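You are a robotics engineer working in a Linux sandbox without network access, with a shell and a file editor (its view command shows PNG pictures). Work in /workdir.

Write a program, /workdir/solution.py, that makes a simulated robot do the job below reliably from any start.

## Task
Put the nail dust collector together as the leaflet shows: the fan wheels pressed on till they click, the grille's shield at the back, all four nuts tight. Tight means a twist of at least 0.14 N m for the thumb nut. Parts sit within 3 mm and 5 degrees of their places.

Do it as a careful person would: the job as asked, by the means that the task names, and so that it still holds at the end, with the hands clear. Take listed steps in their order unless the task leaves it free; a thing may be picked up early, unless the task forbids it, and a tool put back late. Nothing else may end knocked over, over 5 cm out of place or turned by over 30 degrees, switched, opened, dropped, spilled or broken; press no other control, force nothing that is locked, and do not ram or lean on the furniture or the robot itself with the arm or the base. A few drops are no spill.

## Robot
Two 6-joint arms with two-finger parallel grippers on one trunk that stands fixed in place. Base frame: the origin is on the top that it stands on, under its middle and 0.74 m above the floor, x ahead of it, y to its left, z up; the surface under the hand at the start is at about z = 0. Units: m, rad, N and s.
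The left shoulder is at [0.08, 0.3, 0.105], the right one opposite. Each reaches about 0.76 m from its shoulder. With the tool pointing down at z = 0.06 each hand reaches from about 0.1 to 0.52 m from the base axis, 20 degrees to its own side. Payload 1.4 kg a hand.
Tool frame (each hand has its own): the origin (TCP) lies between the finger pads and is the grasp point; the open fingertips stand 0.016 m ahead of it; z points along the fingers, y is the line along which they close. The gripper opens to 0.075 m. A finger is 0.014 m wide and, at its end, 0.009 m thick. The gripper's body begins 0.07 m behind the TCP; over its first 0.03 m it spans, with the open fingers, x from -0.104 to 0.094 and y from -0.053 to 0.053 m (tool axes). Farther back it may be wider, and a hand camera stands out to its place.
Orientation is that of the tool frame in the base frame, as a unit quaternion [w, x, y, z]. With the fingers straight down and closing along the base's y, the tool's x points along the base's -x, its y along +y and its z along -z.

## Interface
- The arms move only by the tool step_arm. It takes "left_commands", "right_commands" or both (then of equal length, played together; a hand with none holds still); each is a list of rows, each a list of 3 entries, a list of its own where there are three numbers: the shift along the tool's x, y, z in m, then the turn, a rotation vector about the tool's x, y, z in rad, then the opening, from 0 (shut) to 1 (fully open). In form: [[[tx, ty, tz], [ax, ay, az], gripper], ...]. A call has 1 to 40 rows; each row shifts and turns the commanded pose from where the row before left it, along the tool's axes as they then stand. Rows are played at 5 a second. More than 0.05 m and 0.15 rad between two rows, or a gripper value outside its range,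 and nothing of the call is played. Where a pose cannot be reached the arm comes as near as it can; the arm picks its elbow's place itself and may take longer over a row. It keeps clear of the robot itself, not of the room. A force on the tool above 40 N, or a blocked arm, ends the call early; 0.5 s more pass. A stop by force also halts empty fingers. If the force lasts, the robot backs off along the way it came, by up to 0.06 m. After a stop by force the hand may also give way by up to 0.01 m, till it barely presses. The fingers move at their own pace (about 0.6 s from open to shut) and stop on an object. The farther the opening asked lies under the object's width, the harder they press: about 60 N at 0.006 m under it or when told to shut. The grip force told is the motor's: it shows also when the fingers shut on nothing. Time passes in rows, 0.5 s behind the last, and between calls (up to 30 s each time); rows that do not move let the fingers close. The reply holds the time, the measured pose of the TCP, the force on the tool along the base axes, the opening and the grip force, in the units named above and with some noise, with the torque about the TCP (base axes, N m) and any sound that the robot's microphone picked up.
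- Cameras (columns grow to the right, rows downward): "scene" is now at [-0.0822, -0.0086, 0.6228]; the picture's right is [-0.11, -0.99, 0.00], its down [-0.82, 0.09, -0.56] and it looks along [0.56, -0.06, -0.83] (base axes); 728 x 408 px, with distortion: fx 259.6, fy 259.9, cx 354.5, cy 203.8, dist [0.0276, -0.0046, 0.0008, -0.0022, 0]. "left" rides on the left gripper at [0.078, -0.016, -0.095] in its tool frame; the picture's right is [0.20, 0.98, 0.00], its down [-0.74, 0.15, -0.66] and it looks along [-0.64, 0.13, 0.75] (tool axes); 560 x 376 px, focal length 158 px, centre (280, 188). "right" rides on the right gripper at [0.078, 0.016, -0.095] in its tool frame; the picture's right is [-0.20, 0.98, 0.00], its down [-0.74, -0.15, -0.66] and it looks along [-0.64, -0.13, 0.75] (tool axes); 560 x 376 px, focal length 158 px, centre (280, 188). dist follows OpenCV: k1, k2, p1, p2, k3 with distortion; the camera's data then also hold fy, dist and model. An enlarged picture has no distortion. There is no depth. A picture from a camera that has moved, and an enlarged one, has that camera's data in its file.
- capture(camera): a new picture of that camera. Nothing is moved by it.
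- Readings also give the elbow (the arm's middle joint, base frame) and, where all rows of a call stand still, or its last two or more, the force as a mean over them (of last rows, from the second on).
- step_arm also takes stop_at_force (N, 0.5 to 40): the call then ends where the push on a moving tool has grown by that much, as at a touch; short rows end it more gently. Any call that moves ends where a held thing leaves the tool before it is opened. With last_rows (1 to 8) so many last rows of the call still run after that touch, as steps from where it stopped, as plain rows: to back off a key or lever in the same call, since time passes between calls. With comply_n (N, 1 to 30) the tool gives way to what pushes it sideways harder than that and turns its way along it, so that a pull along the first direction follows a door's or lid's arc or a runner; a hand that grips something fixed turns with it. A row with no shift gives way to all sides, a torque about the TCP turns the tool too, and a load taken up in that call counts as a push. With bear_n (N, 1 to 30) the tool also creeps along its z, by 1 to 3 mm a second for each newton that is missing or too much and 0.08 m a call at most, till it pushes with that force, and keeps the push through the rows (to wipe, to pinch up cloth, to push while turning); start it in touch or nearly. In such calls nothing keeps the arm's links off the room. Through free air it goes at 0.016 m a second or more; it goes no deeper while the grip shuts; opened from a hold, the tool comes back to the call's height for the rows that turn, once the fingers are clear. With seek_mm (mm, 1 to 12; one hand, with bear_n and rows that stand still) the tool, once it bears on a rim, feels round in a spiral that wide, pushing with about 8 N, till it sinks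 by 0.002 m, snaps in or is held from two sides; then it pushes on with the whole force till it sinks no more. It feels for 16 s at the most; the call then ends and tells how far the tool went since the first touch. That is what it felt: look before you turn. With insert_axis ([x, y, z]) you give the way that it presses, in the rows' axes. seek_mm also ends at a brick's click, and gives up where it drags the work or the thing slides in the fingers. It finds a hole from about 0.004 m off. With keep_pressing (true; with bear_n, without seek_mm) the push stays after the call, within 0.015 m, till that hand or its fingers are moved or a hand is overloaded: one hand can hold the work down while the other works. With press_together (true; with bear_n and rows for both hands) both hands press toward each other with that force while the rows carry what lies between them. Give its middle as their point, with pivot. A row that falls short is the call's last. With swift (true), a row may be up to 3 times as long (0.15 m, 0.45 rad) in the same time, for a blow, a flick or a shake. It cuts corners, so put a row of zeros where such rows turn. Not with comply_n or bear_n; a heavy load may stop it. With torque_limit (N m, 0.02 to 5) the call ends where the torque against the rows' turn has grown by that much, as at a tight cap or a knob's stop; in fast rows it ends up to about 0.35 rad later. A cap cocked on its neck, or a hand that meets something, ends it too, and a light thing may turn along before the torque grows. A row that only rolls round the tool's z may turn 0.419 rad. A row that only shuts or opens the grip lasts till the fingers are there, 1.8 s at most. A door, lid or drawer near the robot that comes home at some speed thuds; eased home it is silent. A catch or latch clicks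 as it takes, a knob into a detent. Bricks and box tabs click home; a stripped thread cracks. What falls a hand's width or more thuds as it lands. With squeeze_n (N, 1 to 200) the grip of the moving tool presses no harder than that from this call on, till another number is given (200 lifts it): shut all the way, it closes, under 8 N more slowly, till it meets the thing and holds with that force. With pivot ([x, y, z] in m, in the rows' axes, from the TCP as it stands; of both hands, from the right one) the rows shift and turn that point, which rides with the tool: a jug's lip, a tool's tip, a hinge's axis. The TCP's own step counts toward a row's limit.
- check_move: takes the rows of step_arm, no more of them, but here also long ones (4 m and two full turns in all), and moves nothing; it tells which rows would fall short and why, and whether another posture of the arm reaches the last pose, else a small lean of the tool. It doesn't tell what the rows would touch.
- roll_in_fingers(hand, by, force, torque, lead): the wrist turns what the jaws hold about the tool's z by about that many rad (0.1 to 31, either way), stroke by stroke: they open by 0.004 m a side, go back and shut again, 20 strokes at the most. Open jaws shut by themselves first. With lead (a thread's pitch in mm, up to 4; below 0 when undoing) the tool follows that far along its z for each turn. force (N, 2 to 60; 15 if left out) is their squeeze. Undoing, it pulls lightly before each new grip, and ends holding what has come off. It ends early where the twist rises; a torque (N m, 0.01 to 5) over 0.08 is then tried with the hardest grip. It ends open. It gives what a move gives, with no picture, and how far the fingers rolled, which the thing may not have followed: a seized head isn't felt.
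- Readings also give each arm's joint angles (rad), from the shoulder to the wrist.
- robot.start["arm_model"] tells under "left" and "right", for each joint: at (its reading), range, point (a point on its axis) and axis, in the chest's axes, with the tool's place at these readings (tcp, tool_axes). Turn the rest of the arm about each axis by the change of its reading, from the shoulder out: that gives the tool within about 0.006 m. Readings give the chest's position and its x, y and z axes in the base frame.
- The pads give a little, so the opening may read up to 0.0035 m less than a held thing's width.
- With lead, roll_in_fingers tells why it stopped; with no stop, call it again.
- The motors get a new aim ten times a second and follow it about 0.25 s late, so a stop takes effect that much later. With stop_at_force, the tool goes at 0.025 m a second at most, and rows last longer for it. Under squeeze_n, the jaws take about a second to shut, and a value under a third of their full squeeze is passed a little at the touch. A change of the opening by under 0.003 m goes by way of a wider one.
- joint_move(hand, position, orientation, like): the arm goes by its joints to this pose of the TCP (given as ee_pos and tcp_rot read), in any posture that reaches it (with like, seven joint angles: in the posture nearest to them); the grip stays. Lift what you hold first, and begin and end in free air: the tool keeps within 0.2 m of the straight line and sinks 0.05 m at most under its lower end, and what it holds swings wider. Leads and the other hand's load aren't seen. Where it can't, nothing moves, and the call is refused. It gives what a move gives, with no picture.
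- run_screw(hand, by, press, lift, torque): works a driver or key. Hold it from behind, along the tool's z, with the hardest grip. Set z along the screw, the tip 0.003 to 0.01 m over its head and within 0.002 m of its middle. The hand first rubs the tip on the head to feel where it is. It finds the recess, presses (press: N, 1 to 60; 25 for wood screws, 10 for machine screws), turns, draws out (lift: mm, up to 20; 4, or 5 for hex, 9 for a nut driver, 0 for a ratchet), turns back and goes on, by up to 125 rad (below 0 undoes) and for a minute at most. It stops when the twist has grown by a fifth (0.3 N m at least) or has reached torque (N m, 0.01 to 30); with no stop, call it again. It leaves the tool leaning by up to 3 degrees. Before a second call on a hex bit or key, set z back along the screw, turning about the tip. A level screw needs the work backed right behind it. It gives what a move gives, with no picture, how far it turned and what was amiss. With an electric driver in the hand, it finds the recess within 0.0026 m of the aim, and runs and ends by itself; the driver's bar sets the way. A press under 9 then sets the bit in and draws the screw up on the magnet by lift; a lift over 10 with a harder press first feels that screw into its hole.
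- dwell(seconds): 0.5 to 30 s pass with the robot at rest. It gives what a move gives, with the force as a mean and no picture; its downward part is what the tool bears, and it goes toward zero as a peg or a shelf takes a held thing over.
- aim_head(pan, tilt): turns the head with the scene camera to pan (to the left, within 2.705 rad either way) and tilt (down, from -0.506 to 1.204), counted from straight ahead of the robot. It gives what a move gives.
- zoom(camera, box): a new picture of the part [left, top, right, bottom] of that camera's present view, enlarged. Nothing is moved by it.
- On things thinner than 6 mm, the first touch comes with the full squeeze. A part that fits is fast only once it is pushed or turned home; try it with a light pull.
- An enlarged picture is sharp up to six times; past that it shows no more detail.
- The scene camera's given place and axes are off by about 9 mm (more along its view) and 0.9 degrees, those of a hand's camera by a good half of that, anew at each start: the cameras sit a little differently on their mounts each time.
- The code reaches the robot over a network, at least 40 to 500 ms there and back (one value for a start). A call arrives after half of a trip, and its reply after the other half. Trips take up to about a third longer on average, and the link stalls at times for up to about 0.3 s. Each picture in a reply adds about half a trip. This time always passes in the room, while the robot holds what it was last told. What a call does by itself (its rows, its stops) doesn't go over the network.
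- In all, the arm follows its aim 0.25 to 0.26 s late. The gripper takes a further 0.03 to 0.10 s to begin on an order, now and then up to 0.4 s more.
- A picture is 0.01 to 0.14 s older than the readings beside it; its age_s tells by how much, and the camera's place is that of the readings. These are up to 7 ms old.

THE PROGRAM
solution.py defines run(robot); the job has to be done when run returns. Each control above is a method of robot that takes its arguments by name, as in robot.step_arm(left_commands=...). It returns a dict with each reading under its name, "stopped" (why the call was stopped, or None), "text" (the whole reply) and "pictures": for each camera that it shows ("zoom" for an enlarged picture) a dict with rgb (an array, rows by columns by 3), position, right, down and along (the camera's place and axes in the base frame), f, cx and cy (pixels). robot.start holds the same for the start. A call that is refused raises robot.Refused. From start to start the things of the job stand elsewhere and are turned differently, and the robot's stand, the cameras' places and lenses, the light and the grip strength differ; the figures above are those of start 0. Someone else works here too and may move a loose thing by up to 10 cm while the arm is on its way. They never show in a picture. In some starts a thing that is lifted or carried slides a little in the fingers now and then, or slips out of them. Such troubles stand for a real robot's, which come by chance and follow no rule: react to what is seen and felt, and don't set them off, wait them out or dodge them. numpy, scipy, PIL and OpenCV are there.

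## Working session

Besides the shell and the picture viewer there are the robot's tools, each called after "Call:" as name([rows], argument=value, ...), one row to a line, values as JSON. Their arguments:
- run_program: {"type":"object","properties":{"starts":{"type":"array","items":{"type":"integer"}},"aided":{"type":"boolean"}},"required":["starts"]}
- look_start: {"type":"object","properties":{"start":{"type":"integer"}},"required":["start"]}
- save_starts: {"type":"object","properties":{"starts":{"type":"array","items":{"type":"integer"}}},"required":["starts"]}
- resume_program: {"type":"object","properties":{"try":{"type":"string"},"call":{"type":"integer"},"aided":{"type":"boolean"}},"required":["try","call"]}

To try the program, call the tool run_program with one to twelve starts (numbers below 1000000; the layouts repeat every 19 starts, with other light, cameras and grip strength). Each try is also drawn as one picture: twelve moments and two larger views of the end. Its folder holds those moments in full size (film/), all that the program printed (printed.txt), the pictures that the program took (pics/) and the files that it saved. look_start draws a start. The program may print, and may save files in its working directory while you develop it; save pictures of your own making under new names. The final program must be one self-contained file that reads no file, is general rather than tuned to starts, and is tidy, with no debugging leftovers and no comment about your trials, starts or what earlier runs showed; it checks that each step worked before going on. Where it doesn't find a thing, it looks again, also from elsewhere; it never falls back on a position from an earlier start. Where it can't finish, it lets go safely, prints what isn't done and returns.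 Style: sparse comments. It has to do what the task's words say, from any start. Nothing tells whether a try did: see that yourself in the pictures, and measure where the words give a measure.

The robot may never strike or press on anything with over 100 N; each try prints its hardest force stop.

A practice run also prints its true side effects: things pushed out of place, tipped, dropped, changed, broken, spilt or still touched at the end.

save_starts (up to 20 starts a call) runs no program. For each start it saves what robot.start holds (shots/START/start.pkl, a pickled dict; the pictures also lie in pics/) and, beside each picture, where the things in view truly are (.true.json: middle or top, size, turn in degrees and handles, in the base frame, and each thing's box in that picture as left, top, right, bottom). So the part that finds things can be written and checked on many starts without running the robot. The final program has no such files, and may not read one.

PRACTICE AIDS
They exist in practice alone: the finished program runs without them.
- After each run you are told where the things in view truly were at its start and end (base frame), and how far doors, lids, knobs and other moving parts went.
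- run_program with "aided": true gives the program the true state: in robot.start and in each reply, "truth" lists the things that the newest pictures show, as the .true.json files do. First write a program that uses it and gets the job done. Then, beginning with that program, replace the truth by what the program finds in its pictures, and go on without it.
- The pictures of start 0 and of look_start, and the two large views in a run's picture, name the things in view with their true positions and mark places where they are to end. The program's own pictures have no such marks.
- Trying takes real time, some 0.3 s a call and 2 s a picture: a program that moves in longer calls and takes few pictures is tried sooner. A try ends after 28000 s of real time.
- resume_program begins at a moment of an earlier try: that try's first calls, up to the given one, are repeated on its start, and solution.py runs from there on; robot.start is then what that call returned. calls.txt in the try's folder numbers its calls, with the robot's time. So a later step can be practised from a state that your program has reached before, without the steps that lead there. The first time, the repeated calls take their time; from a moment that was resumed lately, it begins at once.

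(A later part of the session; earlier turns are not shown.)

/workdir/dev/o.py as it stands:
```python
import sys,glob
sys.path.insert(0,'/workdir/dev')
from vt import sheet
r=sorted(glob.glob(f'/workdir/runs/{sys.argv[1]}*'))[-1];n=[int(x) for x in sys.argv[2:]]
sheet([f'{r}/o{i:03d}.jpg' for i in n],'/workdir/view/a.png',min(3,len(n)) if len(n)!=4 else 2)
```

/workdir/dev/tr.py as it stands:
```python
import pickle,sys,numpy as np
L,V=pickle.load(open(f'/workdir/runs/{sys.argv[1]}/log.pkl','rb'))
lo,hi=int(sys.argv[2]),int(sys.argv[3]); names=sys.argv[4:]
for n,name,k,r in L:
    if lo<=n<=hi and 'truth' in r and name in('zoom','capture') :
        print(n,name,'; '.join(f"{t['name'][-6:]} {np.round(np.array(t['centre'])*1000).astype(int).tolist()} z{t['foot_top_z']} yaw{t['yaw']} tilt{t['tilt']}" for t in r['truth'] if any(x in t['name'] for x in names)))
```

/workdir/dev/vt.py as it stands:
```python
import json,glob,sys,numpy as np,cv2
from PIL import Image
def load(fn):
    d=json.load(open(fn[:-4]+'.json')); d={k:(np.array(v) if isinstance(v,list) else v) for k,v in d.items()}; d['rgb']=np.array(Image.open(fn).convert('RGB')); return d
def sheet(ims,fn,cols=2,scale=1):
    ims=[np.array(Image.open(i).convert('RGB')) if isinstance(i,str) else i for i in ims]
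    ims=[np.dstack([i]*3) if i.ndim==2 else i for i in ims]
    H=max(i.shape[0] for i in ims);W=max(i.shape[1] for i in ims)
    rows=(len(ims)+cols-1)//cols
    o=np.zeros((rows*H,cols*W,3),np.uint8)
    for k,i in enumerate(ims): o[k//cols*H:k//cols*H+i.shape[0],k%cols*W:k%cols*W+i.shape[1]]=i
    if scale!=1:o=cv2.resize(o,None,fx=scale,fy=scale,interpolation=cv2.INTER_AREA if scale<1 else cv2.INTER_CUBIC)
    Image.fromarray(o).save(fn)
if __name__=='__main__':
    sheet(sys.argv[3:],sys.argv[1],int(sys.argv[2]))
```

```bash
cd /workdir; python3 dev/tr.py 027_start2 505 523 nut case | cut -c1-330; python3 dev/o.py 027_start2 15 17 18 19 20 21; python3 - <<'E'
import numpy as np
for yaw in (110.6,111,111.4):
    c,s=np.cos(np.radians(yaw)),np.sin(np.radians(yaw)); print([(round(393+c*x-s*y,1),round(-184+s*x+c*y,1)) for x in(-98,98) for y in (-6.5,65.5)])
E
```

```text
506 zoom r case [392, -183, 41] z[0.0, 0.081] yaw111.0 tilt0; mb nut [199, 45, 8] z[0.0, 0.017] yaw-89.0 tilt0; mb nut [403, -17, 8] z[0.0, 0.017] yaw113.0 tilt0; mb nut [231, -154, 8] z[0.0, 0.017] yaw-58.0 tilt0; mb nut [171, -95, 32] z[0.023, 0.04] yaw83.0 tilt1
511 zoom r case [392, -183, 41] z[0.0, 0.081] yaw111.0 tilt0; mb nut [199, 45, 8] z[0.0, 0.017] yaw-89.0 tilt0; mb nut [403, -17, 8] z[0.0, 0.017] yaw113.0 tilt0; mb nut [231, -154, 8] z[0.0, 0.017] yaw-58.0 tilt0; mb nut [431, -273, 105] z[0.096, 0.113] yaw14.0 tilt1
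516 zoom r case [392, -183, 41] z[0.0, 0.081] yaw111.0 tilt0; mb nut [199, 45, 8] z[0.0, 0.017] yaw-89.0 tilt0; mb nut [403, -17, 8] z[0.0, 0.017] yaw113.0 tilt0; mb nut [231, -154, 8] z[0.0, 0.017] yaw-58.0 tilt0; mb nut [435, -274, 96] z[0.087, 0.104] yaw13.0 tilt1
517 zoom r case [392, -183, 41] z[0.0, 0.081] yaw111.0 tilt0; mb nut [199, 45, 8] z[0.0, 0.017] yaw-89.0 tilt0; mb nut [403, -17, 8] z[0.0, 0.017] yaw113.0 tilt0; mb nut [231, -154, 8] z[0.0, 0.017] yaw-58.0 tilt0; mb nut [435, -274, 96] z[0.087, 0.104] yaw13.0 tilt1
519 zoom r case [392, -183, 41] z[0.0, 0.081] yaw111.0 tilt0; mb nut [199, 45, 8] z[0.0, 0.017] yaw-89.0 tilt0; mb nut [403, -17, 8] z[0.0, 0.017] yaw113.0 tilt0; mb nut [231, -154, 8] z[0.0, 0.017] yaw-58.0 tilt0; mb nut [435, -274, 89] z[0.081, 0.098] yaw14.0 tilt0
520 zoom r case [392, -183, 41] z[0.0, 0.081] yaw111.0 tilt0; mb nut [199, 45, 8] z[0.0, 0.017] yaw-89.0 tilt0; mb nut [403, -17, 8] z[0.0, 0.017] yaw113.0 tilt0; mb nut [231, -154, 8] z[0.0, 0.017] yaw-58.0 tilt0; mb nut [435, -274, 89] z[0.081, 0.098] yaw14.0 tilt0
522 zoom r case [393, -184, 41] z[0.0, 0.081] yaw111.0 tilt0; mb nut [199, 45, 8] z[0.0, 0.017] yaw-89.0 tilt0; mb nut [403, -17, 8] z[0.0, 0.017] yaw113.0 tilt0; mb nut [231, -154, 8] z[0.0, 0.017] yaw-58.0 tilt0; mb nut [449, -292, 8] z[0.0, 0.017] yaw143.0 tilt180
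[(np.float64(433.6), np.float64(-273.4)), (np.float64(366.2), np.float64(-298.8)), (np.float64(364.6), np.float64(-90.0)), (np.float64(297.2), np.float64(-115.3))]
[(np.float64(434.2), np.float64(-273.2)), (np.float64(367.0), np.float64(-299.0)), (np.float64(363.9), np.float64(-90.2)), (np.float64(296.7), np.float64(-116.0))]
[(np.float64(434.8), np.float64(-272.9)), (np.float64(367.8), np.float64(-299.1)), (np.float64(363.3), np.float64(-90.4)), (np.float64(296.3), np.float64(-116.7))]
```

View /workdir/view/a.png

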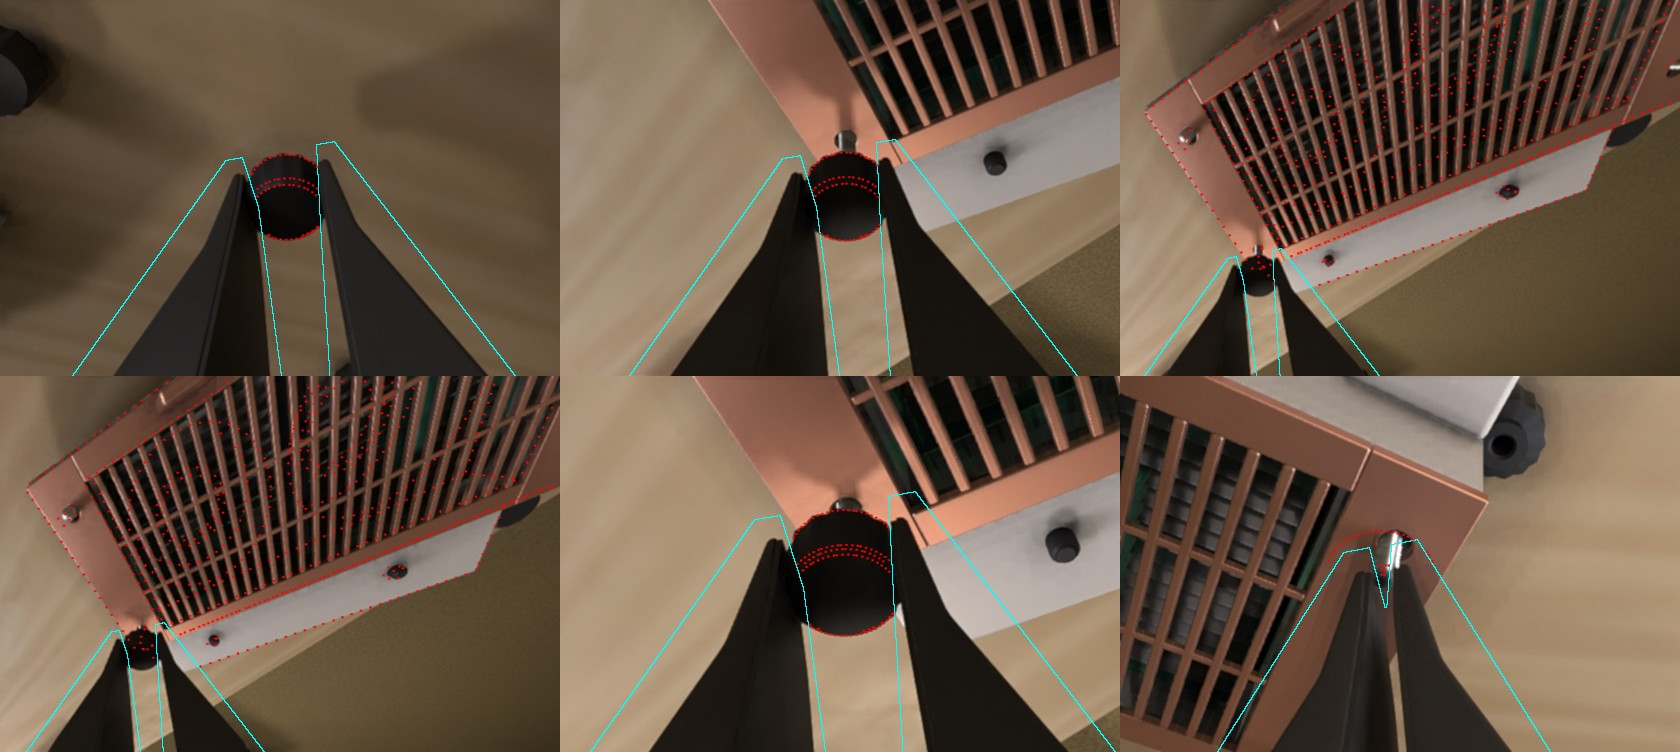

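```bash
cd /workdir; ls; ls src dev; wc -l src/*.py
```

```text
dev
pics
runs
shots
solution.py
src
start0
view
dev:
D15.pkl
ba.py
ba2.py
base.py
common.py
e1.py
e10.py
e11.py
e12.py
e2.py
e3.py
e4.py
e5.py
e6.py
e7.py
e8.py
e9.py
ed.py
hook.py
k0.py
kin.py
l.sh
lay.py
lib.py
log.py
mk.py
o.py
q.py
shapes.py
st.py
sv.py
t.py
t10.py
t11.py
t12.py
t13.py
t14.py
t2.py
t3.py
t4.py
t5.py
t6.py
t7.py
t8.py
t9.py
tr.py
vis.py
vt.py
x1.py

src:
s1_geom.py
s2_shapes.py
s3_view.py
s4_arm.py
s5_world.py
s6_calib.py
s7_spot.py
s8_plan.py
s9_job.py
t1_fit.py
  200 src/s1_geom.py
  110 src/s2_shapes.py
  128 src/s3_view.py
  159 src/s4_arm.py
  103 src/s5_world.py
   99 src/s6_calib.py
  176 src/s7_spot.py
  223 src/s8_plan.py
  385 src/s9_job.py
  206 src/t1_fit.py
 1789 total
```

```bash
cd /workdir; cat src/s1*.py src/s2*.py src/s3*.py
```

```text
"""Assembles the nail dust collector with the right arm."""
import re
from functools import cached_property
from itertools import islice

import cv2
import numpy as np

MM = 1e-3
DEG = np.pi / 180
UP = np.array([0, 0, 1.])


# ---------------------------------------------------------------- geometry

def unit(v):
    v = np.asarray(v, float)
    return v / np.maximum(np.linalg.norm(v, axis=-1, keepdims=True), 1e-12)


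def skew(v):
    return np.array([[0, -v[2], v[1]], [v[2], 0, -v[0]], [-v[1], v[0], 0]])


def rot(v):
    return cv2.Rodrigues(np.asarray(v, float))[0]


def rotvec(R):
    v = np.array([R[2, 1] - R[1, 2], R[0, 2] - R[2, 0], R[1, 0] - R[0, 1]]) / 2
    sine, cosine = np.linalg.norm(v), (np.trace(R) - 1) / 2
    return v * np.arctan2(sine, cosine) / max(sine, 1e-12) if cosine > -.9 else cv2.Rodrigues(R)[0].ravel()


def pose(p=(0, 0, 0), R=None):
    T = np.eye(4)
    T[:3, 3] = p
    if R is not None:
        T[:3, :3] = R
    return T


def flat(x, y, yaw=0., z=0.):
    return pose([x, y, z], rot([0, 0, yaw]))


def inv(T):
    return pose(-T[:3, :3].T @ T[:3, 3], T[:3, :3].T)


def move(T, P):
    return np.asarray(P, float) @ T[:3, :3].T + T[:3, 3]


def twist(x):
    return pose(x[:3], rot(x[3:6]))


def untwist(T):
    return np.r_[T[:3, 3], rotvec(T[:3, :3])]


def adjoint(T):
    R = T[:3, :3]
    return np.block([[R, skew(T[:3, 3]) @ R], [np.zeros((3, 3)), R]])


def raised(T, height):
    return pose(height * UP) @ T


def yaw_of(T):
    return np.arctan2(T[1, 0] - T[0, 1], T[0, 0] + T[1, 1])


def lean_of(T):
    return np.arccos(np.clip(T[2, 2], -1, 1))


def levelled(T, z=0.):
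    return flat(T[0, 3], T[1, 3], yaw_of(T), z)


def wrap(angle, period=2 * np.pi):
    return (angle + period / 2) % period - period / 2


def apart(A, B):
    return np.linalg.norm(A[:2, 3] - B[:2, 3])


# ---------------------------------------------------------------- kinematics of the right arm

FOOT = np.array([.06, -.3])
JOINT_POINTS = np.array([[.06, -.3, .064], [.08, -.3, .105], [.08, -.3, .369],
                         [.325, -.3, .429], [.3989, -.3, .429], [.4343, -.3, .429]])
JOINT_AXES = np.array([[0, 0, 1.], [0, 1, 0], [0, 1, 0], [0, 1, 0], [0, 0, -1], [1, 0, 0]])
Q_ZERO = np.array([0, 0, 1, 0, 1, 0]) * np.pi / 2
Q_LOW = np.array([-1.2, -1.45, .45, -1.46, .4, -1.96])
Q_HIGH = np.array([2.2, 1.95, 2.95, 1.46, 2.74, 1.96])
TOOL_ZERO = pose([.5653, -.3, .385], [[0, 0, 1], [0, 1, 0], [-1, 0, 0]])
SHOULDER = np.eye(6)[1]
FINGER_BACK = [0, 32, 56, 75], [7, 41, 80, 104]
# How far the arm stands from its nominal place; the calibration fills it in.
STAND = np.zeros(3)


def chain(q):
    """Tool pose, and a point on each joint's axis with its direction."""
    R, t = np.eye(3), STAND
    points, axes = [], []
    for p, a, angle in zip(JOINT_POINTS, JOINT_AXES, q - Q_ZERO):
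        points.append(R @ p + t)
        axes.append(R @ a)
        R = R @ rot(a * angle)
        t = points[-1] - R @ p
    return pose(t, R) @ TOOL_ZERO, np.array(points), np.array(axes)


def fk(q):
    return chain(q)[0]


def ik(T, slack=0.):
    wrist = move(T, [-.044, 0, -.1664]) - STAND
    q1 = np.arctan2(*(wrist[:2] - FOOT)[::-1])
    R = rot([0, 0, -q1]) @ T[:3, :3] @ TOOL_ZERO[:3, :3].T
    pitch = np.arctan2(-R[2, 0], R[0, 0])
    r = np.hypot(*(wrist[:2] - FOOT)) - .02 - .0739 * np.cos(pitch)
    z = wrist[2] - .105 + .0739 * np.sin(pitch)
    upper, fore = .264, np.hypot(.245, .06)
    cosine = (r * r + z * z - upper * upper - fore * fore) / (2 * upper * fore)
    if abs(cosine) > 1:
        return None
    bend = np.arccos(cosine)
    q2 = np.arctan2(r, z) - np.arctan2(fore * np.sin(bend), upper + fore * cosine)
    q3 = bend + np.arctan2(.06, .245)
    q = np.array([q1, q2, q3, pitch - q2 - q3 + np.pi / 2,
                  np.arccos(np.clip(R[1, 0], -1, 1)), np.arctan2(-R[1, 2], R[1, 1])])
    return q if np.all(q > Q_LOW - slack) and np.all(q < Q_HIGH + slack) else None


def sag(q):
    """How far the links bend beyond the motors under their own weight."""
    T, points, axes = chain(q)
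    centres = np.array([points[1:3].mean(0), points[2:4].mean(0), points[4], move(T, [-.03, 0, -.09])])
    masses = np.array([1.2, 1, .4, .9]) * (np.arange(6)[:, None] < [2, 3, 4, 6])
    levers = masses @ centres - masses.sum(1, keepdims=True) * points
    return np.cross(levers, axes)[:, 2] * 9.8 * np.array([0, .07, .08, .2, .3, 0]) * DEG


def shifted(q, step):
    """The posture that moves the tool by a small step, giving up some of its direction at a joint's limit."""
    goal = pose(step) @ fk(q)
    exact = ik(goal)
    if exact is not None:
        return exact
    for _ in range(3):
        T, points, axes = chain(q)
        J = np.c_[np.cross(axes, T[:3, 3] - points), axes * .05].T
        miss = np.r_[goal[:3, 3] - T[:3, 3], rotvec(goal[:3, :3] @ T[:3, :3].T) * .05]
        for _ in range(2):
            new = q + J.T @ np.linalg.solve(J @ J.T + 1e-5 * np.eye(6), miss)
            J = J * ((new > Q_LOW) & (new < Q_HIGH))
        q = np.clip(new, Q_LOW, Q_HIGH)
    return q


def above(q, height):
    for _ in range(4):
        q = shifted(q, UP * height / 4)
    return q


def polar(reach, bearing):
    return FOOT + reach * np.array([np.cos(bearing), np.sin(bearing)])


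def reach_of(T):
    return np.linalg.norm(T[:2, 3] - FOOT)


def bearing_of(T):
    return np.arctan2(*(T[:2, 3] - FOOT)[::-1])


def hand_points(gap):
    """Points on the surface of the fingers, the gripper's body and its camera, in the tool frame."""
    points = []
    for s in (0, 5, 11, 18, 26, 35, 45, 56, 68, 80):
        back, front = np.interp(s, *FINGER_BACK), 7 + s * .08
        for x in np.linspace(-back, front, int((back + front) / 11) + 2):
            thick = np.interp(x, [-back - 1, -back / 3], [7, np.interp(s, [18, 64], [9, 24])])
            points += [(x, side * (gap / MM / 2 + y), 16 - s) for side in (-1, 1) for y in (0, thick)]
    points += [(-np.interp(s, *FINGER_BACK), side * (gap / MM / 2 + y), 16 - s)
               for s in np.arange(8, 60, 2.5) for side in (-1, 1) for y in (0, 7)]
    points += [(x, y, z) for x in (-104, -75, -45, -15, 16) for y in (-53, -26, 0, 26, 53) for z in (-70, -100)]
    points += [(x, y, z) for x in (45, 70, 96) for y in (-3, 37) for z in (-84, -120)]
    points += [(x - 44, y, z) for x, y in ((38, 0), (0, 38), (-38, 0), (0, -38)) for z in (-135, -175)]
    return np.array(points) * MM


# ---------------------------------------------------------------- shapes of the parts

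class Shape:
    """Upright boxes (x, y, width, depth, top) and discs (x, y, diameter, top) in mm; later ones override earlier."""

    def __init__(self, *prisms, undercut=0, slatted=False):
        self.prisms = [np.array(p, float) * MM for p in prisms]
        self.undercut, self.slatted = undercut * MM, slatted
        self.top = max(p[-1] for p in self.prisms)
        self.half = np.max([np.abs(p[:2]) + (p[2:4] if len(p) == 5 else p[2]) / 2 for p in self.prisms], 0)
        self.round = len(self.prisms[0]) == 4

    def height(self, xy):
        h = np.zeros(xy.shape[:-1])
        for p in self.prisms:
            dx, dy = np.abs(xy[..., 0] - p[0]), np.abs(xy[..., 1] - p[1])
            h[np.hypot(dx, dy) < p[2] / 2 if len(p) == 4 else (dx < p[2] / 2) & (dy < p[3] / 2)] = p[-1]
        return h

    @cached_property
    def grid(self):
        gx, gy = (np.arange(-h - MM, h + MM, MM / 2) for h in self.half)
        return self.height(np.stack(np.meshgrid(gx, gy, indexing='ij'), -1))

    def lookup(self, xy):
        i = np.clip(np.rint((xy + self.half + MM) / (MM / 2)).astype(int), 0, np.array(self.grid.shape) - 1)
        return self.grid[i[..., 0], i[..., 1]]

    @cached_property
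    def sole(self):
        gx, gy = (np.linspace(-h, h, int(h / .008) + 3) for h in self.half)
        xy = np.stack(np.meshgrid(gx, gy), -1).reshape(-1, 2)
        if self.round:
            xy = unit(xy) * np.abs(xy).max(1, keepdims=True)
        return np.c_[xy, np.zeros(len(xy))]

    @staticmethod
    def upright_edge(xy, low, high):
        z = np.linspace(low, high, max(0, int((high - low) / MM)) + 2)[2:-2]
        return np.c_[np.tile(xy, (len(z), 1)), z, np.tile([0, 0, 1, 1], (len(z), 1))]

    @cached_property
    def edges(self):
        """Rows of point, direction and the height of the wall that stands on the edge (1 where none does)."""
        edges = []
        for p in self.prisms:
            if len(p) == 4:
                a = np.linspace(0, 2 * np.pi, max(24, int(2 * np.pi * p[2] / MM)), endpoint=False)
                out = np.c_[np.cos(a), np.sin(a)]
                xy = p[:2] + out * p[2] / 2
            else:
                xy, out = [], []
                for n in np.array([[1., 0], [0, 1], [-1, 0], [0, -1]]):
                    t = n[::-1] * [-1, 1]
                    s = np.linspace(-1, 1, int(abs(t @ p[2:4]) / MM) + 2)[1:-1, None]
                    xy.append(p[:2] + (n + s * t) * p[2:4] / 2)
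                    out.append(np.tile(n, (len(s), 1)))
                    corner = p[:2] + (n + t) * p[2:4] / 2
                    h = np.sort(self.height(corner + np.array([[1, 1], [1, -1], [-1, 1], [-1, -1]]) * .2 * MM))
                    edges.append(self.upright_edge(corner, *(h[2:] if h[3] - h[2] > h[1] - h[0] else h[:2])))
                xy, out = np.vstack(xy), np.vstack(out)
            inner, outer = self.height(xy - out * .2 * MM), self.height(xy + out * .2 * MM)
            wall = np.abs(inner - outer)
            ok = (wall > .1 * MM) & (inner == p[-1])
            along = np.c_[-out[:, 1], out[:, 0], 0 * wall]
            edges.append(np.c_[xy, np.maximum(inner, outer), along, np.ones(len(xy))][ok])
            edges.append(np.c_[xy, np.minimum(inner, outer).clip(self.undercut), along, wall][ok])
        return np.vstack(edges)

    def outline(self, eye):
        edges = [self.edges]
        for p in self.prisms:
            d = eye[:2] - p[:2]
            if len(p) == 4 and np.hypot(*d) > p[2]:
                for a in np.arctan2(d[1], d[0]) + np.array([1, -1]) * np.arccos(p[2] / 2 / np.hypot(*d)):
                    n = np.array([np.cos(a), np.sin(a)])
                    heights = self.lookup(p[:2] + n * (p[2] / 2 + np.array([[.45], [-.45]]) * MM))
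                    edges.append(self.upright_edge(p[:2] + n * p[2] / 2, *np.maximum(heights, self.undercut)))
        return np.vstack(edges)

    def hides(self, P, eye, skip=1.2 * MM):
        ray = unit(eye - P) + 1e-9
        a, b = (np.r_[-self.half, 0] - P) / ray, (np.r_[self.half, self.top] - P) / ray
        near, far = np.maximum(np.minimum(a, b).max(1), skip), np.maximum(a, b).min(1)
        hit = np.flatnonzero(far > near)
        s = near[hit, None] + (far - near)[hit, None] * np.linspace(0, 1, 40) ** 1.5
        X = P[hit, None] + ray[hit, None] * s[..., None]
        hidden = np.zeros(len(P), bool)
        hidden[hit] = (self.lookup(X[..., :2]) > np.maximum(X[..., 2], 0) + .4 * MM).any(1)
        return hidden


WELLS = [(-43.4, 29.5), (43.4, 29.5)]
STUDS = [(x, 29.5 + y) for x in (-98, 98) for y in (-36, 36)]
SHAPES = {
    'case': Shape((0, -53.1, 220, 58.6, 42), (0, 29.3, 220, 106.2, 64.8), (0, 29.5, 171.5, 85.7, 41.4),
                  *[(x, y, d, z) for x, y in WELLS for d, z in ((78, 5.5), (43.1, 16.4), (36.1, 7.7))],
                  *[(x, y, 4.6, 78.5) for x, y in STUDS], (-60, -57, 8, 46.4), (60, -57, 8, 46.4)),
    'motor': Shape((0, 0, 31.8, 18.6), (0, 0, 26.7, 19.7), (0, 0, 10, 19.9), (0, 0, 4.8, 27.5)),
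    'wheel': Shape((0, 0, 73, 6.4), (0, 0, 70.1, 6.2), (0, 0, 23.3, 16)),
    'guard': Shape((0, 0, 169.6, 83.7, 2.8), (0, 0, 5.2, 83.7, 22)),
    'filter': Shape((0, 0, 78.4, 83.2, 8.8), (0, 0, 74.3, 78.4, 8.6), (0, 0, 6.2, 40.3, 20.3)),
    'grille': Shape((0, 0, 220, 106, 3), (0, 0, 172, 86, 2.7), (0, 48.8, 100, 3.2, 28),
                    *[(x, y - 29.5, 6.4, 0) for x, y in STUDS] * 3, slatted=True),
    'nut': Shape((0, 0, 21.4, 14.8), (0, 0, 19.6, 16.4), undercut=4),
    'rest': Shape((0, 0, 194, 47, 11), (0, 0, 186, 42, 31)),
    'leaflet': Shape(*[(0, 4 * i, 420, 193 - 8 * i, 14.5 * i + 6) for i in range(19)]),
}


# ---------------------------------------------------------------- pictures and edge fitting

class View:
    def __init__(self, picture):
        rgb = np.asarray(picture['rgb'])
        self.f, self.centre = picture['f'], np.array([picture['cx'], picture['cy']]) - .5
        if picture.get('dist') is not None:
            ideal = np.array([[self.f, 0, self.centre[0]], [0, self.f, self.centre[1]], [0, 0, 1]])
            real = ideal.copy()
            real[1, 1] = picture['fy']
            rgb = cv2.undistort(rgb, real, np.asarray(picture['dist'], float), None, ideal)
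        self.rgb = rgb
        self.size = np.array(rgb.shape[1::-1])
        self.log = np.log(cv2.GaussianBlur(rgb.astype(np.float32), (0, 0), .7) + 40)
        U, _, V = np.linalg.svd(np.c_[picture['right'], picture['down'], picture['along']])
        self.T = pose(picture['position'], U @ V)
        self.mask = np.zeros(rgb.shape[:2], np.uint8)

    def project(self, X):
        return X[..., :2] / np.maximum(X[..., 2:], 1e-3) * self.f + self.centre

    def shows(self, u, border=3):
        i = np.rint(np.clip(u, 0, self.size - 1)).astype(int)
        return ((u > border) & (u < self.size - 1 - border)).all(-1) & (self.mask[i[..., 1], i[..., 0]] == 0)

    def cover(self, X):
        hull = cv2.convexHull(np.clip(self.project(X), -2e4, 2e4).astype(np.int32))
        cv2.fillConvexPoly(self.mask, hull, 1)

    @staticmethod
    def sample(image, u):
        u = u.astype(np.float32)
        return cv2.remap(image, u[..., 0], u[..., 1], cv2.INTER_LINEAR, borderMode=cv2.BORDER_REPLICATE)

    def visible(self, shape, T, others=(), gap=3., most=900):
        """Edge points in sight of a shape at T (camera frame), with their pixels and normals."""
        eye = inv(T)[:3, 3]
        E = shape.outline(eye)
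        X = move(T, E[:, :3])
        u = self.project(X)
        along = self.project(X + E[:, 3:6] @ T[:3, :3].T * MM) - u
        normal = unit(along)[:, ::-1] * [-1, 1]
        wall = self.project(X + np.outer(np.minimum(E[:, 6], .02), T[:3, 2])) - u
        ok = (X[:, 2] > .03) & self.shows(u) & ((E[:, 6] == 1) | (np.abs((wall * normal).sum(1)) > 4))
        walk = np.cumsum(np.minimum(np.linalg.norm(np.diff(u, axis=0, prepend=u[:1]), axis=1) / gap, 1))
        ok &= np.diff(np.floor(walk), prepend=0) > 0
        ok &= np.cumsum(ok) % (ok.sum() // most + 1) == 0
        ok[ok] = ~shape.hides(E[ok, :3], eye)
        for other, place in others:
            ok[ok] = ~other.hides(move(inv(place), X[ok]), inv(place)[:3, 3])
        return E[ok, :3], u[ok], normal[ok]

    def edges(self, u, normal, reach):
        """Offsets and strengths of the three strongest edges along each normal."""
        s = np.arange(-reach - 1, reach + 1.01, .5)
        line = u[:, None] + normal[:, None] * s[:, None]
        along = (normal[:, ::-1] * [-1, 1])[:, None]
        profile = sum(self.sample(self.log, line + along * k) for k in (-1.2, 0, 1.2)) / 3
        slope = np.linalg.norm(profile[:, 2:] - profile[:, :-2], axis=2)
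        a, b, c = slope[:, :-2], slope[:, 1:-1], slope[:, 2:]
        peak = np.where((b > a) & (b >= c) & (b > .012) & self.shows(line[:, 2:-2], 1), b, 0)
        offset = s[2:-2] + .25 * (a - c) / np.minimum(a - 2 * b + c, -1e-9)
        best = np.argsort(-peak, 1)[:, :3]
        return np.take_along_axis(offset, best, 1), np.take_along_axis(peak, best, 1)

    def fit(self, shape, T, spread, reaches=(8, 4, 2.5), others=()):
        """Refines T on the picture's edges; spread is its uncertainty in the shape's own axes.

        Returns the pose, the share of the edges that were found and the information gained.
        """
        guess, prior = T, np.diag(np.asarray(spread, float) ** -2)
        for reach in reaches:
            P, u, normal = self.visible(shape, T, others)
            if len(P) < 12:
                return guess, 0., 0 * prior
            offset, strength = self.edges(u, normal, reach)
            merit = np.minimum(strength / .08, 1) * np.sqrt(strength / np.maximum(strength[:, :1], 1e-9))
            rows = np.arange(len(P))
            for scale in np.geomspace(reach / 1.5, max(reach / 4, .6), 5):
                X = move(T, P)
                miss = ((self.project(X) - u) * normal).sum(1)[:, None] - offset
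                vote = merit / (1 + (miss / scale) ** 2) ** 2
                miss, vote = miss[rows, vote.argmax(1)], vote.max(1)
                push = np.c_[normal, -(normal * X[:, :2] / X[:, 2:]).sum(1)] * self.f / X[:, 2:] @ T[:3, :3]
                J = np.c_[push, np.cross(P, push)]
                weighted = J.T * vote / (2 * scale) ** 2
                information = weighted @ J
                T = T @ twist(-np.linalg.solve(information + prior, weighted @ miss + prior @ untwist(inv(guess) @ T)))
        aligned = np.divide(*self.slopes(self.project(move(T, P))[None], normal))[0] > .85
        found = (np.abs(miss) < 1) & (vote > .05) & aligned
        weakest = np.linalg.eigvals(np.linalg.solve(normal.T @ normal + np.eye(2), normal[found].T @ normal[found]))
        return T, (found.mean() + weakest.real.min()) / 2, information

    @cached_property
    def tints(self):
        r, g, b = np.moveaxis(np.log(cv2.GaussianBlur(self.rgb.astype(np.float32), (0, 0), .6) + 6), 2, 0)
        return np.dstack([r - g, g - b, (r + g + b) / 3])

    @cached_property
    def gradient(self):
        smooth = cv2.GaussianBlur(self.log, (0, 0), 1.2)
        gx, gy = (cv2.Sobel(smooth, cv2.CV_32F, *k) / 8 for k in ((1, 0), (0, 1)))
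        return np.dstack([(gx * gx).sum(2), 2 * (gx * gy).sum(2), (gy * gy).sum(2)])

    def slopes(self, u, normal):
        """The squared gradient at each pixel along the normal, and in all."""
        xx, xy, yy = np.moveaxis(self.sample(self.gradient, u), -1, 0)
        a, b = np.moveaxis(normal.astype(np.float32), -1, 0)
        return np.maximum(xx * a * a + xy * a * b + yy * b * b, 0), xx + yy + 1e-9

    def strength(self, u, normal):
        across, total = self.slopes(u, normal)
        return np.minimum(np.sqrt(across) / .03, 1) * (across / (total + 1e-4)) ** 2

    def search(self, shape, T, span, others=(), count=3):
        """The best matches as (score, pose) when the outline is shifted by up to span pixels."""
        P, _, normal = self.visible(shape, T, others, gap=6, most=500)
        if len(P) < 8:
            return [(0., T)]
        X = move(T, P)
        u = self.project(X)
        pan, tilt = (self.project(X @ rot(a / self.f).T) - u for a in np.eye(3)[:2])
        s = np.arange(-span, span + .1, 1.5)
        score = np.array([self.strength(u + a * pan + s[:, None, None] * tilt, normal).mean(1) for a in s])
        peaks = sorted(np.argwhere(score == cv2.dilate(score, np.ones((3, 3)))), key=lambda p: -score[tuple(p)])
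        return [(score[i, j], pose(R=rot(np.array([s[i], s[j], 0]) / self.f)) @ T) for i, j in peaks[:count]]
```

```bash
cd /workdir; cat src/s4*.py src/s5*.py src/s6*.py
```

```text
# ---------------------------------------------------------------- the arm

OPEN = .075
CAMERA = pose([.07785, .01628, -.09543], rot(rotvec(np.array(
    [[-.20294, -.73871, -.64275], [.97919, -.1531, -.13321], [0, -.65641, .75441]]))))
RUN_UP = np.array([.015, -.04, -.035, .035, .03, .03])
STIFFNESS = np.array([80, 80, 80, 10, 10, 10])


class Trouble(Exception):
    pass


def lead(q, force):
    """How far the aim must lead the joints for the tool to exert a force."""
    T, points, axes = chain(q)
    return np.cross(axes, T[:3, 3] - points) @ force / STIFFNESS


class Arm:
    """Joint angles are true ones (reading plus calibrated error), apart from aim, which the motors are given."""

    def __init__(self, robot):
        self.robot = robot
        self.offset, self.mount = np.zeros(6), CAMERA
        self.lag = np.array([4, -10, -6, 7, 7, 8]) * 1e-3
        self.opening, self.adrift, self.heard = OPEN, False, ''
        self.read(robot.start)
        self.aim = self.reading.copy()

    def read(self, reply):
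        self.reply = reply
        self.gap = reply['right_finger_gap']
        self.heard += ' '.join(re.findall(r'heard: (.*)', reply['text']))
        q = np.delete(reply['right_joint angles'], 2)
        T, points, axes = chain(q)
        # The position is given more finely than the angles.
        J = np.cross(axes, T[:3, 3] - points).T
        self.reading = q + J.T @ np.linalg.solve(J @ J.T + .06 * np.eye(3), reply['right_ee_pos'] + STAND - T[:3, 3])
        return reply

    def error(self, q):
        return self.offset + sag(q)

    @property
    def q(self):
        return self.reading + self.error(self.reading)

    @property
    def tool(self):
        return fk(self.q)

    @property
    def target(self):
        return self.aim + self.error(self.aim)

    def rows(self, aims, opening):
        poses = [fk(q) for q in [self.aim, *aims]]
        steps = [untwist(inv(a) @ b) for a, b in zip(poses, poses[1:])]
        return [[s[:3].tolist(), s[3:].tolist(), float(np.clip(opening / OPEN, 0, 1))] for s in steps]

    def allows(self, q, opening):
        """Asks the controller whether it would let the arm come down into a posture."""
        path = [*np.linspace(self.target, above(q, .12), 8)[1:], above(q, .04), q + RUN_UP, q - self.lag]
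        rows = self.rows([p - self.error(p) for p in path], opening)
        short = re.search(r'fall short: row ([\d, ]+)', self.robot.check_move(right_commands=rows)['text'])
        return not short or max(map(int, re.findall(r'\d+', short[1]))) < len(rows) - 2

    def play(self, aims, **options):
        """One row for each aim; returns why the motion was stopped, if it was."""
        for first in range(0, len(aims), 40):
            batch = aims[first:first + 40]
            self.read(self.robot.step_arm(right_commands=self.rows(batch, self.opening), **options))
            self.aim = batch[-1].copy()
            if self.reply['stopped']:
                self.aim, self.adrift = self.reading.copy(), True
                return self.reply['stopped']

    def resync(self):
        """In free air: sets the commanded pose anew after the robot has changed it by itself."""
        if self.adrift:
            T = fk(self.aim)
            turn = rotvec(T[:3, :3])
            angle = np.linalg.norm(turn)
            try:
                self.read(self.robot.joint_move(
                    hand='right', position=(T[:3, 3] - STAND).tolist(), like=np.insert(self.aim, 2, 0).tolist(),
                    orientation=np.r_[np.cos(angle / 2), unit(turn) * np.sin(angle / 2)].tolist()))
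                self.adrift = False
            except self.robot.Refused:
                pass

    def follow(self, path, pace=.03, **options):
        """Goes through the postures with about pace metres a row."""
        knots = np.array([self.aim] + [q - self.error(q) for q in path])
        fine = np.vstack([knots[:1]] + [np.linspace(a, b, int(np.abs(b - a).max() / .1) + 2)[1:]
                                        for a, b in zip(knots, knots[1:])])
        poses = [fk(q) for q in fine]
        steps = np.array([untwist(inv(a) @ b) for a, b in zip(poses, poses[1:])])
        cost = np.max([np.linalg.norm(steps[:, :3], axis=1) / pace,
                       np.linalg.norm(steps[:, 3:], axis=1) / min(.135, 8 * pace),
                       np.abs(np.diff(fine, axis=0)).max(1) / .2], 0)
        time = np.r_[0, np.cumsum(cost + 1e-6)]
        at = np.linspace(0, time[-1], int(time[-1]) + 2)[1:]
        return self.play(np.array([np.interp(at, time, column) for column in fine.T]).T, **options)

    def shift(self, step, pace=.01, **options):
        """Moves the aim along a straight line, or as nearly so as the joints allow."""
        count = int(np.linalg.norm(step) / .008) + 1
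        path = [self.target]
        for _ in range(count):
            path.append(shifted(path[-1], np.asarray(step) / count))
        return self.follow(path[1:], pace, **options)

    def grip(self, opening, **options):
        self.opening = opening
        return self.play([self.aim], **options)

    def settle(self, goal, points=((0, 0, 0),), tolerance=.7 * MM, tries=8):
        """Friction stops each joint short of its aim, so it always runs up from the same side and is corrected."""
        want = move(fk(goal), points)
        for attempt in range(tries):
            aim = goal - self.error(goal) - self.lag
            if np.abs(aim + RUN_UP - self.aim).max() > .07:
                self.follow([goal + RUN_UP], .015)
            self.play([aim + RUN_UP * k for k in (.5, 1, 1, 2 / 3, 1 / 3, 0)])
            self.lag = np.clip(self.lag + (self.q - goal) * (.6 if attempt else .9), -.025, .025)
            miss = np.abs((move(self.tool, points) - want) * [1, 1, .5]).max()
            if miss < tolerance * (1 + attempt / 8):
                break
        return miss

    def look(self, points=None, margin=.015):
        """A hand camera picture, enlarged to take in the given points."""
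        camera = self.tool @ self.mount
        box = None
        if points is not None:
            whole = View(self.robot.start['pictures']['right'])
            X = move(inv(camera), points)
            u = whole.project(X)
            rim = (margin * whole.f / np.maximum(X[:, 2:], .03))
            low, high = np.maximum((u - rim).min(0), 0), np.minimum((u + rim).max(0), whole.size)
            half = whole.size / 2 * np.clip(((high - low) / whole.size).max(), 1 / 4.5, 1)
            middle = np.clip((low + high) / 2, half, whole.size - half)
            if half[0] < .42 * whole.size[0]:
                box = np.r_[middle - half, middle + half].tolist()
        if box:
            view = View(self.robot.zoom(camera='right', box=box)['pictures']['zoom'])
        else:
            view = View(self.robot.capture(camera='right')['pictures']['right'])
        view.T = camera
        for side in (-1, 1):
            finger = [(x, side * (self.gap / MM / 2 + y), z)
                      for z, xs, ys in ((18, (-9, 9), (0, 5)), (-20, (-45, 14), (0, 10)), (-66, (-70, 17), (0, 27)))
                      for x in xs for y in ys]
            view.cover(move(inv(self.mount), np.array(finger) * MM))
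        return view


# ---------------------------------------------------------------- the things on the table

class Thing:
    def __init__(self, kind, T):
        self.kind, self.shape, self.T = kind, SHAPES[kind], T
        self.seat = None

    def corners(self, T=None):
        x, y = self.shape.half
        box = [(a, b, c) for a in (-x, x) for b in (-y, y) for c in (0, self.shape.top)]
        return move(self.T if T is None else T, box)


class Relief:
    """Heights over the table, spread sideways by a margin."""
    CELL, LOW, SIZE = .002, np.array([-.3, -1.]), np.array([640, 760])

    def __init__(self, things, fixed=None, margin=0.):
        self.map = np.zeros(self.SIZE, np.float32) if fixed is None else fixed.copy()
        for thing in things:
            corners = thing.corners()
            (i, j), (k, m) = self.cell(corners.min(0)), self.cell(corners.max(0)) + 2
            xy = self.LOW + self.CELL * np.stack(np.mgrid[i:k, j:m], -1)
            h = thing.shape.height(move(inv(levelled(thing.T)), np.dstack([xy, 0 * xy[..., 0]]))[..., :2])
            patch = self.map[i:k, j:m]
            patch[:] = np.maximum(patch, np.where(h > 0, h + thing.T[2, 3], 0)[:patch.shape[0], :patch.shape[1]])
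        size = 2 * int(round(margin / self.CELL)) + 1
        self.map = cv2.dilate(self.map, cv2.getStructuringElement(cv2.MORPH_ELLIPSE, (size, size)))

    @classmethod
    def cell(cls, P):
        return np.clip(np.rint((P[..., :2] - cls.LOW) / cls.CELL).astype(int), 0, cls.SIZE - 1)

    def at(self, P):
        i = self.cell(P)
        return self.map[i[..., 0], i[..., 1]]

    def clearance(self, P):
        return (P[..., 2] - self.at(P)).min(-1)


def robot_relief(arm):
    """The arm's own foot, the idle hand and the camera's pole, the last also where the controller takes it to be."""
    q = np.array([1.4, -.1, 2.1, 1.1, 1.57, 0])
    error = (move(fk(q + arm.error(q)), -.085 * UP) - move(fk(q), -.085 * UP) + STAND)[:2]
    foot, heights = FOOT + STAND[:2], np.zeros(Relief.SIZE, np.float32)
    discs = [(foot + [0, y], .04, .012) for y in (-.065, -.03, .03, .065)]
    discs += [((0, 0), .04, .1), (error, .048, .115), (foot, .045, .12), ((0, 0), .025, .7), (error, .03, .7)]
    for xy, radius, height in discs:
        cv2.circle(heights, Relief.cell(np.array(xy))[::-1].tolist(), int(radius / Relief.CELL), height, -1)
    heights[:Relief.cell(np.array([.52, 0]))[0], Relief.cell(np.array([0, .23]))[1]:] = .7
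    return heights


def arm_points(q, hand):
    """Points on the hand and the links, and the shoulder's place and axis."""
    T, joints, axes = chain(q)
    links = np.vstack([np.linspace(joints[1], joints[2], 7)[3:], np.linspace(joints[2], joints[3], 6), joints[4:]])
    behind = np.cross(UP, axes[1])
    around = [axes[1] * a + behind * b - .035 * UP for a, b in ((-.04, 0), (0, -.04), (.04, 0), (0, .04))]
    return np.vstack([move(T, hand), *[links + step for step in around]]), joints[1], axes[1]


def plan_travel(start, goal, hand, things, fixed, room=.018):
    """A way between two postures: the shoulder rises over the parts, and it bends round what is tall."""
    low, tight, wide = Relief(things, None, .012), Relief([], fixed, .002), Relief([], fixed, .026)
    lifts, random = np.arange(0, 1.1, .025), np.random.default_rng(0)

    def risk(P):
        return 9 * (low.clearance(P) < room) + 9 * (tight.clearance(P) < 0) + .3 * (wide.clearance(P) < room)

    def straight(a, b):
        length = max(np.linalg.norm(fk(a)[:3, 3] - fk(b)[:3, 3]) / .015, np.abs(b - a).max() / .08)
        return np.linspace(a, b, int(length) + 2)

    def least_lift(q):
        P, pivot, axis = arm_points(q, hand)
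        turns = np.array([rot(-axis * lift).T for lift in lifts])
        return lifts[np.argmin(lifts + risk((P - pivot) @ turns + pivot))]

    def lifted(line):
        # The shoulder's angle follows the hull of its limits, so the arm rises once and comes down once.
        limit = line[:, 1] - [least_lift(q) for q in line]
        limit = np.minimum(limit, np.minimum(np.r_[limit[1:], limit[-1]], np.r_[limit[0], limit[:-1]]) + .01)
        hull = [0]
        while hull[-1] < len(line) - 1:
            i = hull[-1]
            hull.append(i + 1 + int(np.argmin((limit[i + 1:] - limit[i]) / np.arange(1, len(line) - i))))
        line[:, 1] = np.maximum(np.interp(np.arange(len(line)), hull, limit[hull]), Q_LOW[1])
        return line

    best = np.inf, np.inf, None
    for attempt in range(40):
        via = start + (goal - start) * random.uniform(-.1, 1.1, 6) + random.normal(size=6) * .007 * attempt
        via = np.clip(via, Q_LOW + .05, Q_HIGH - .05)
        line = lifted(np.vstack([straight(start, via), straight(via, goal)[1:]]) if attempt else straight(start, goal))
        risks = [risk(arm_points(q, hand)[0]) for q in line]
        best = min(best, (sum(risks) + .05 * len(line), sum(risks), line), key=lambda o: o[0])
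        if best[1] < .06 * attempt + .01:
            break
    return best[2] if best[1] < 25 else None


# ---------------------------------------------------------------- calibration on the case

DOWN = np.diag([-1., 1, -1])
GOOD = .45


def locate(view, shape, T, spread, span, others=(), enough=.6, rounds=2):
    """Searches span pixels round T (camera frame); returns the best pose, its quality and its information."""
    spread, random = np.asarray(spread, float), np.random.default_rng(0)
    best = T, 0., np.zeros((6, 6))
    for count in (0, 8, 24, 24, 24)[:rounds + 1]:
        guesses = [(T, best[0])[i % 2] @ twist(random.normal(size=6) * spread * 1.2) for i in range(count)] or [T]
        starts = sorted((s for guess in guesses for s in view.search(shape, guess, span, others)), key=lambda s: -s[0])
        for _, start in starts[:2 + count // 8]:
            result = view.fit(shape, start, spread, (8, 5, 3, 2.5), others)
            if best[1] < result[1] < enough:
                result = max(result, view.fit(shape, result[0], spread, (10, 6, 4, 2.5), others), key=lambda r: r[1])
            best = max(best, result, key=lambda r: r[1])
            if best[1] > enough:
                break
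        if best[1] > enough:
            break
    if shape.slatted and spread[0] > MM:
        # One slat looks like the next, so every place along them is tried.
        starts = [best[0] @ flat(x, 0) for x in (inv(best[0]) @ T)[0, 3] + np.arange(-.028, .029, .004)]
        best = max([view.fit(shape, start, spread, (10, 6, 3, 2.5), others) for start in starts] + [best], key=lambda r: r[1])
    return best


class Calibration:
    """Joint offsets (6), camera mount (6) and height of the stand (1), from views of the case on the table.

    The readings are taken to give the true place of the fingertips in the first posture.
    """
    SPREAD = np.r_[np.array([.5, .7, 1.3, 3.2, 1.8, 3]) * DEG, np.array([4, 4, 6]) * MM, [.5 * DEG] * 3, 3 * MM]

    def __init__(self, arm):
        self.arm, self.home = arm, arm.reading
        self.x = np.zeros(13)
        self.stands, self.sights = [], []
        self.apply()

    def apply(self):
        arm = self.arm
        arm.offset, arm.mount = self.x[:6].copy(), CAMERA @ twist(self.x[6:12])
        STAND[:] = (fk(self.home) - fk(self.home + arm.error(self.home)))[:3, 3] + (self.x[12] - 2 * MM) * UP

    def new_stand(self, T):
        self.stands.append(T)
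        self.solve()

    def slopes(self, q, stand):
        tool, points, axes = chain(q)
        T = self.stands[stand]
        seen = inv(tool @ self.arm.mount) @ T
        joints = -adjoint(inv(T)) @ np.c_[np.cross(points, axes), axes].T
        home, points, axes = chain(self.home + self.arm.offset)
        J = np.zeros((6, 13 + 3 * len(self.stands)))
        J[:, :6], J[:, 6:12], J[2, 12] = joints, -adjoint(inv(seen)), -1
        J[:3, :6] += (np.cross(axes, home[:3, 3] - points) @ T[:3, :3]).T
        J[[0, 1, 5], 13 + 3 * stand + np.arange(3)] = 1
        return seen, J, joints @ joints.T * (.06 * DEG) ** 2 + np.diag(np.repeat([.4 * MM, .15 * DEG], 3) ** 2)

    def solve(self):
        prior = np.r_[self.SPREAD, [.012, .012, .04] * len(self.stands)] ** -2
        for _ in range(4):
            H, b = np.diag(prior), prior * np.r_[self.x, np.zeros(3 * len(self.stands))]
            for reading, stand, T, covariance in self.sights:
                seen, J, noise = self.slopes(reading + self.arm.error(reading), stand)
                miss, weight = untwist(inv(T) @ seen), np.linalg.inv(noise + covariance)
                weight /= 1 + miss @ weight @ miss / 40 * (len(self.sights) > 2)
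                H, b = H + J.T @ weight @ J, b + J.T @ weight @ miss
            step = -np.linalg.solve(H, b)
            self.x += step[:13]
            self.stands = [T @ flat(*d) for T, d in zip(self.stands, step[13:].reshape(-1, 3))]
            self.apply()
        self.covariance = np.linalg.inv(H)

    def expect(self, q):
        seen, J, noise = self.slopes(q, len(self.stands) - 1)
        return seen, np.sqrt(np.diag(J @ self.covariance @ J.T + noise))

    def gain(self, q):
        _, J, noise = self.slopes(q, len(self.stands) - 1)
        return np.linalg.slogdet(np.eye(6) + np.linalg.solve(noise, J @ self.covariance @ J.T))[1]

    def add(self, view, others):
        """Returns whether the case was found in the view."""
        seen, spread = self.expect(self.arm.q)
        span = np.clip(3 * spread[:2].max() * view.f / seen[2, 3], 5, 55)
        spread = spread * 1.2 + np.repeat([MM, .3 * DEG], 3)
        T, quality, information = locate(view, SHAPES['case'], seen, spread, span, others, rounds=4)
        note('sight', round(quality, 2), untwist(inv(seen) @ T) / MMDEG, pic=(view, SHAPES['case'], T))
        if quality > GOOD:
            self.sights.append((self.arm.reading, len(self.stands) - 1, T, np.linalg.inv(information + np.eye(6))))
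            self.solve()
        return quality > GOOD
```

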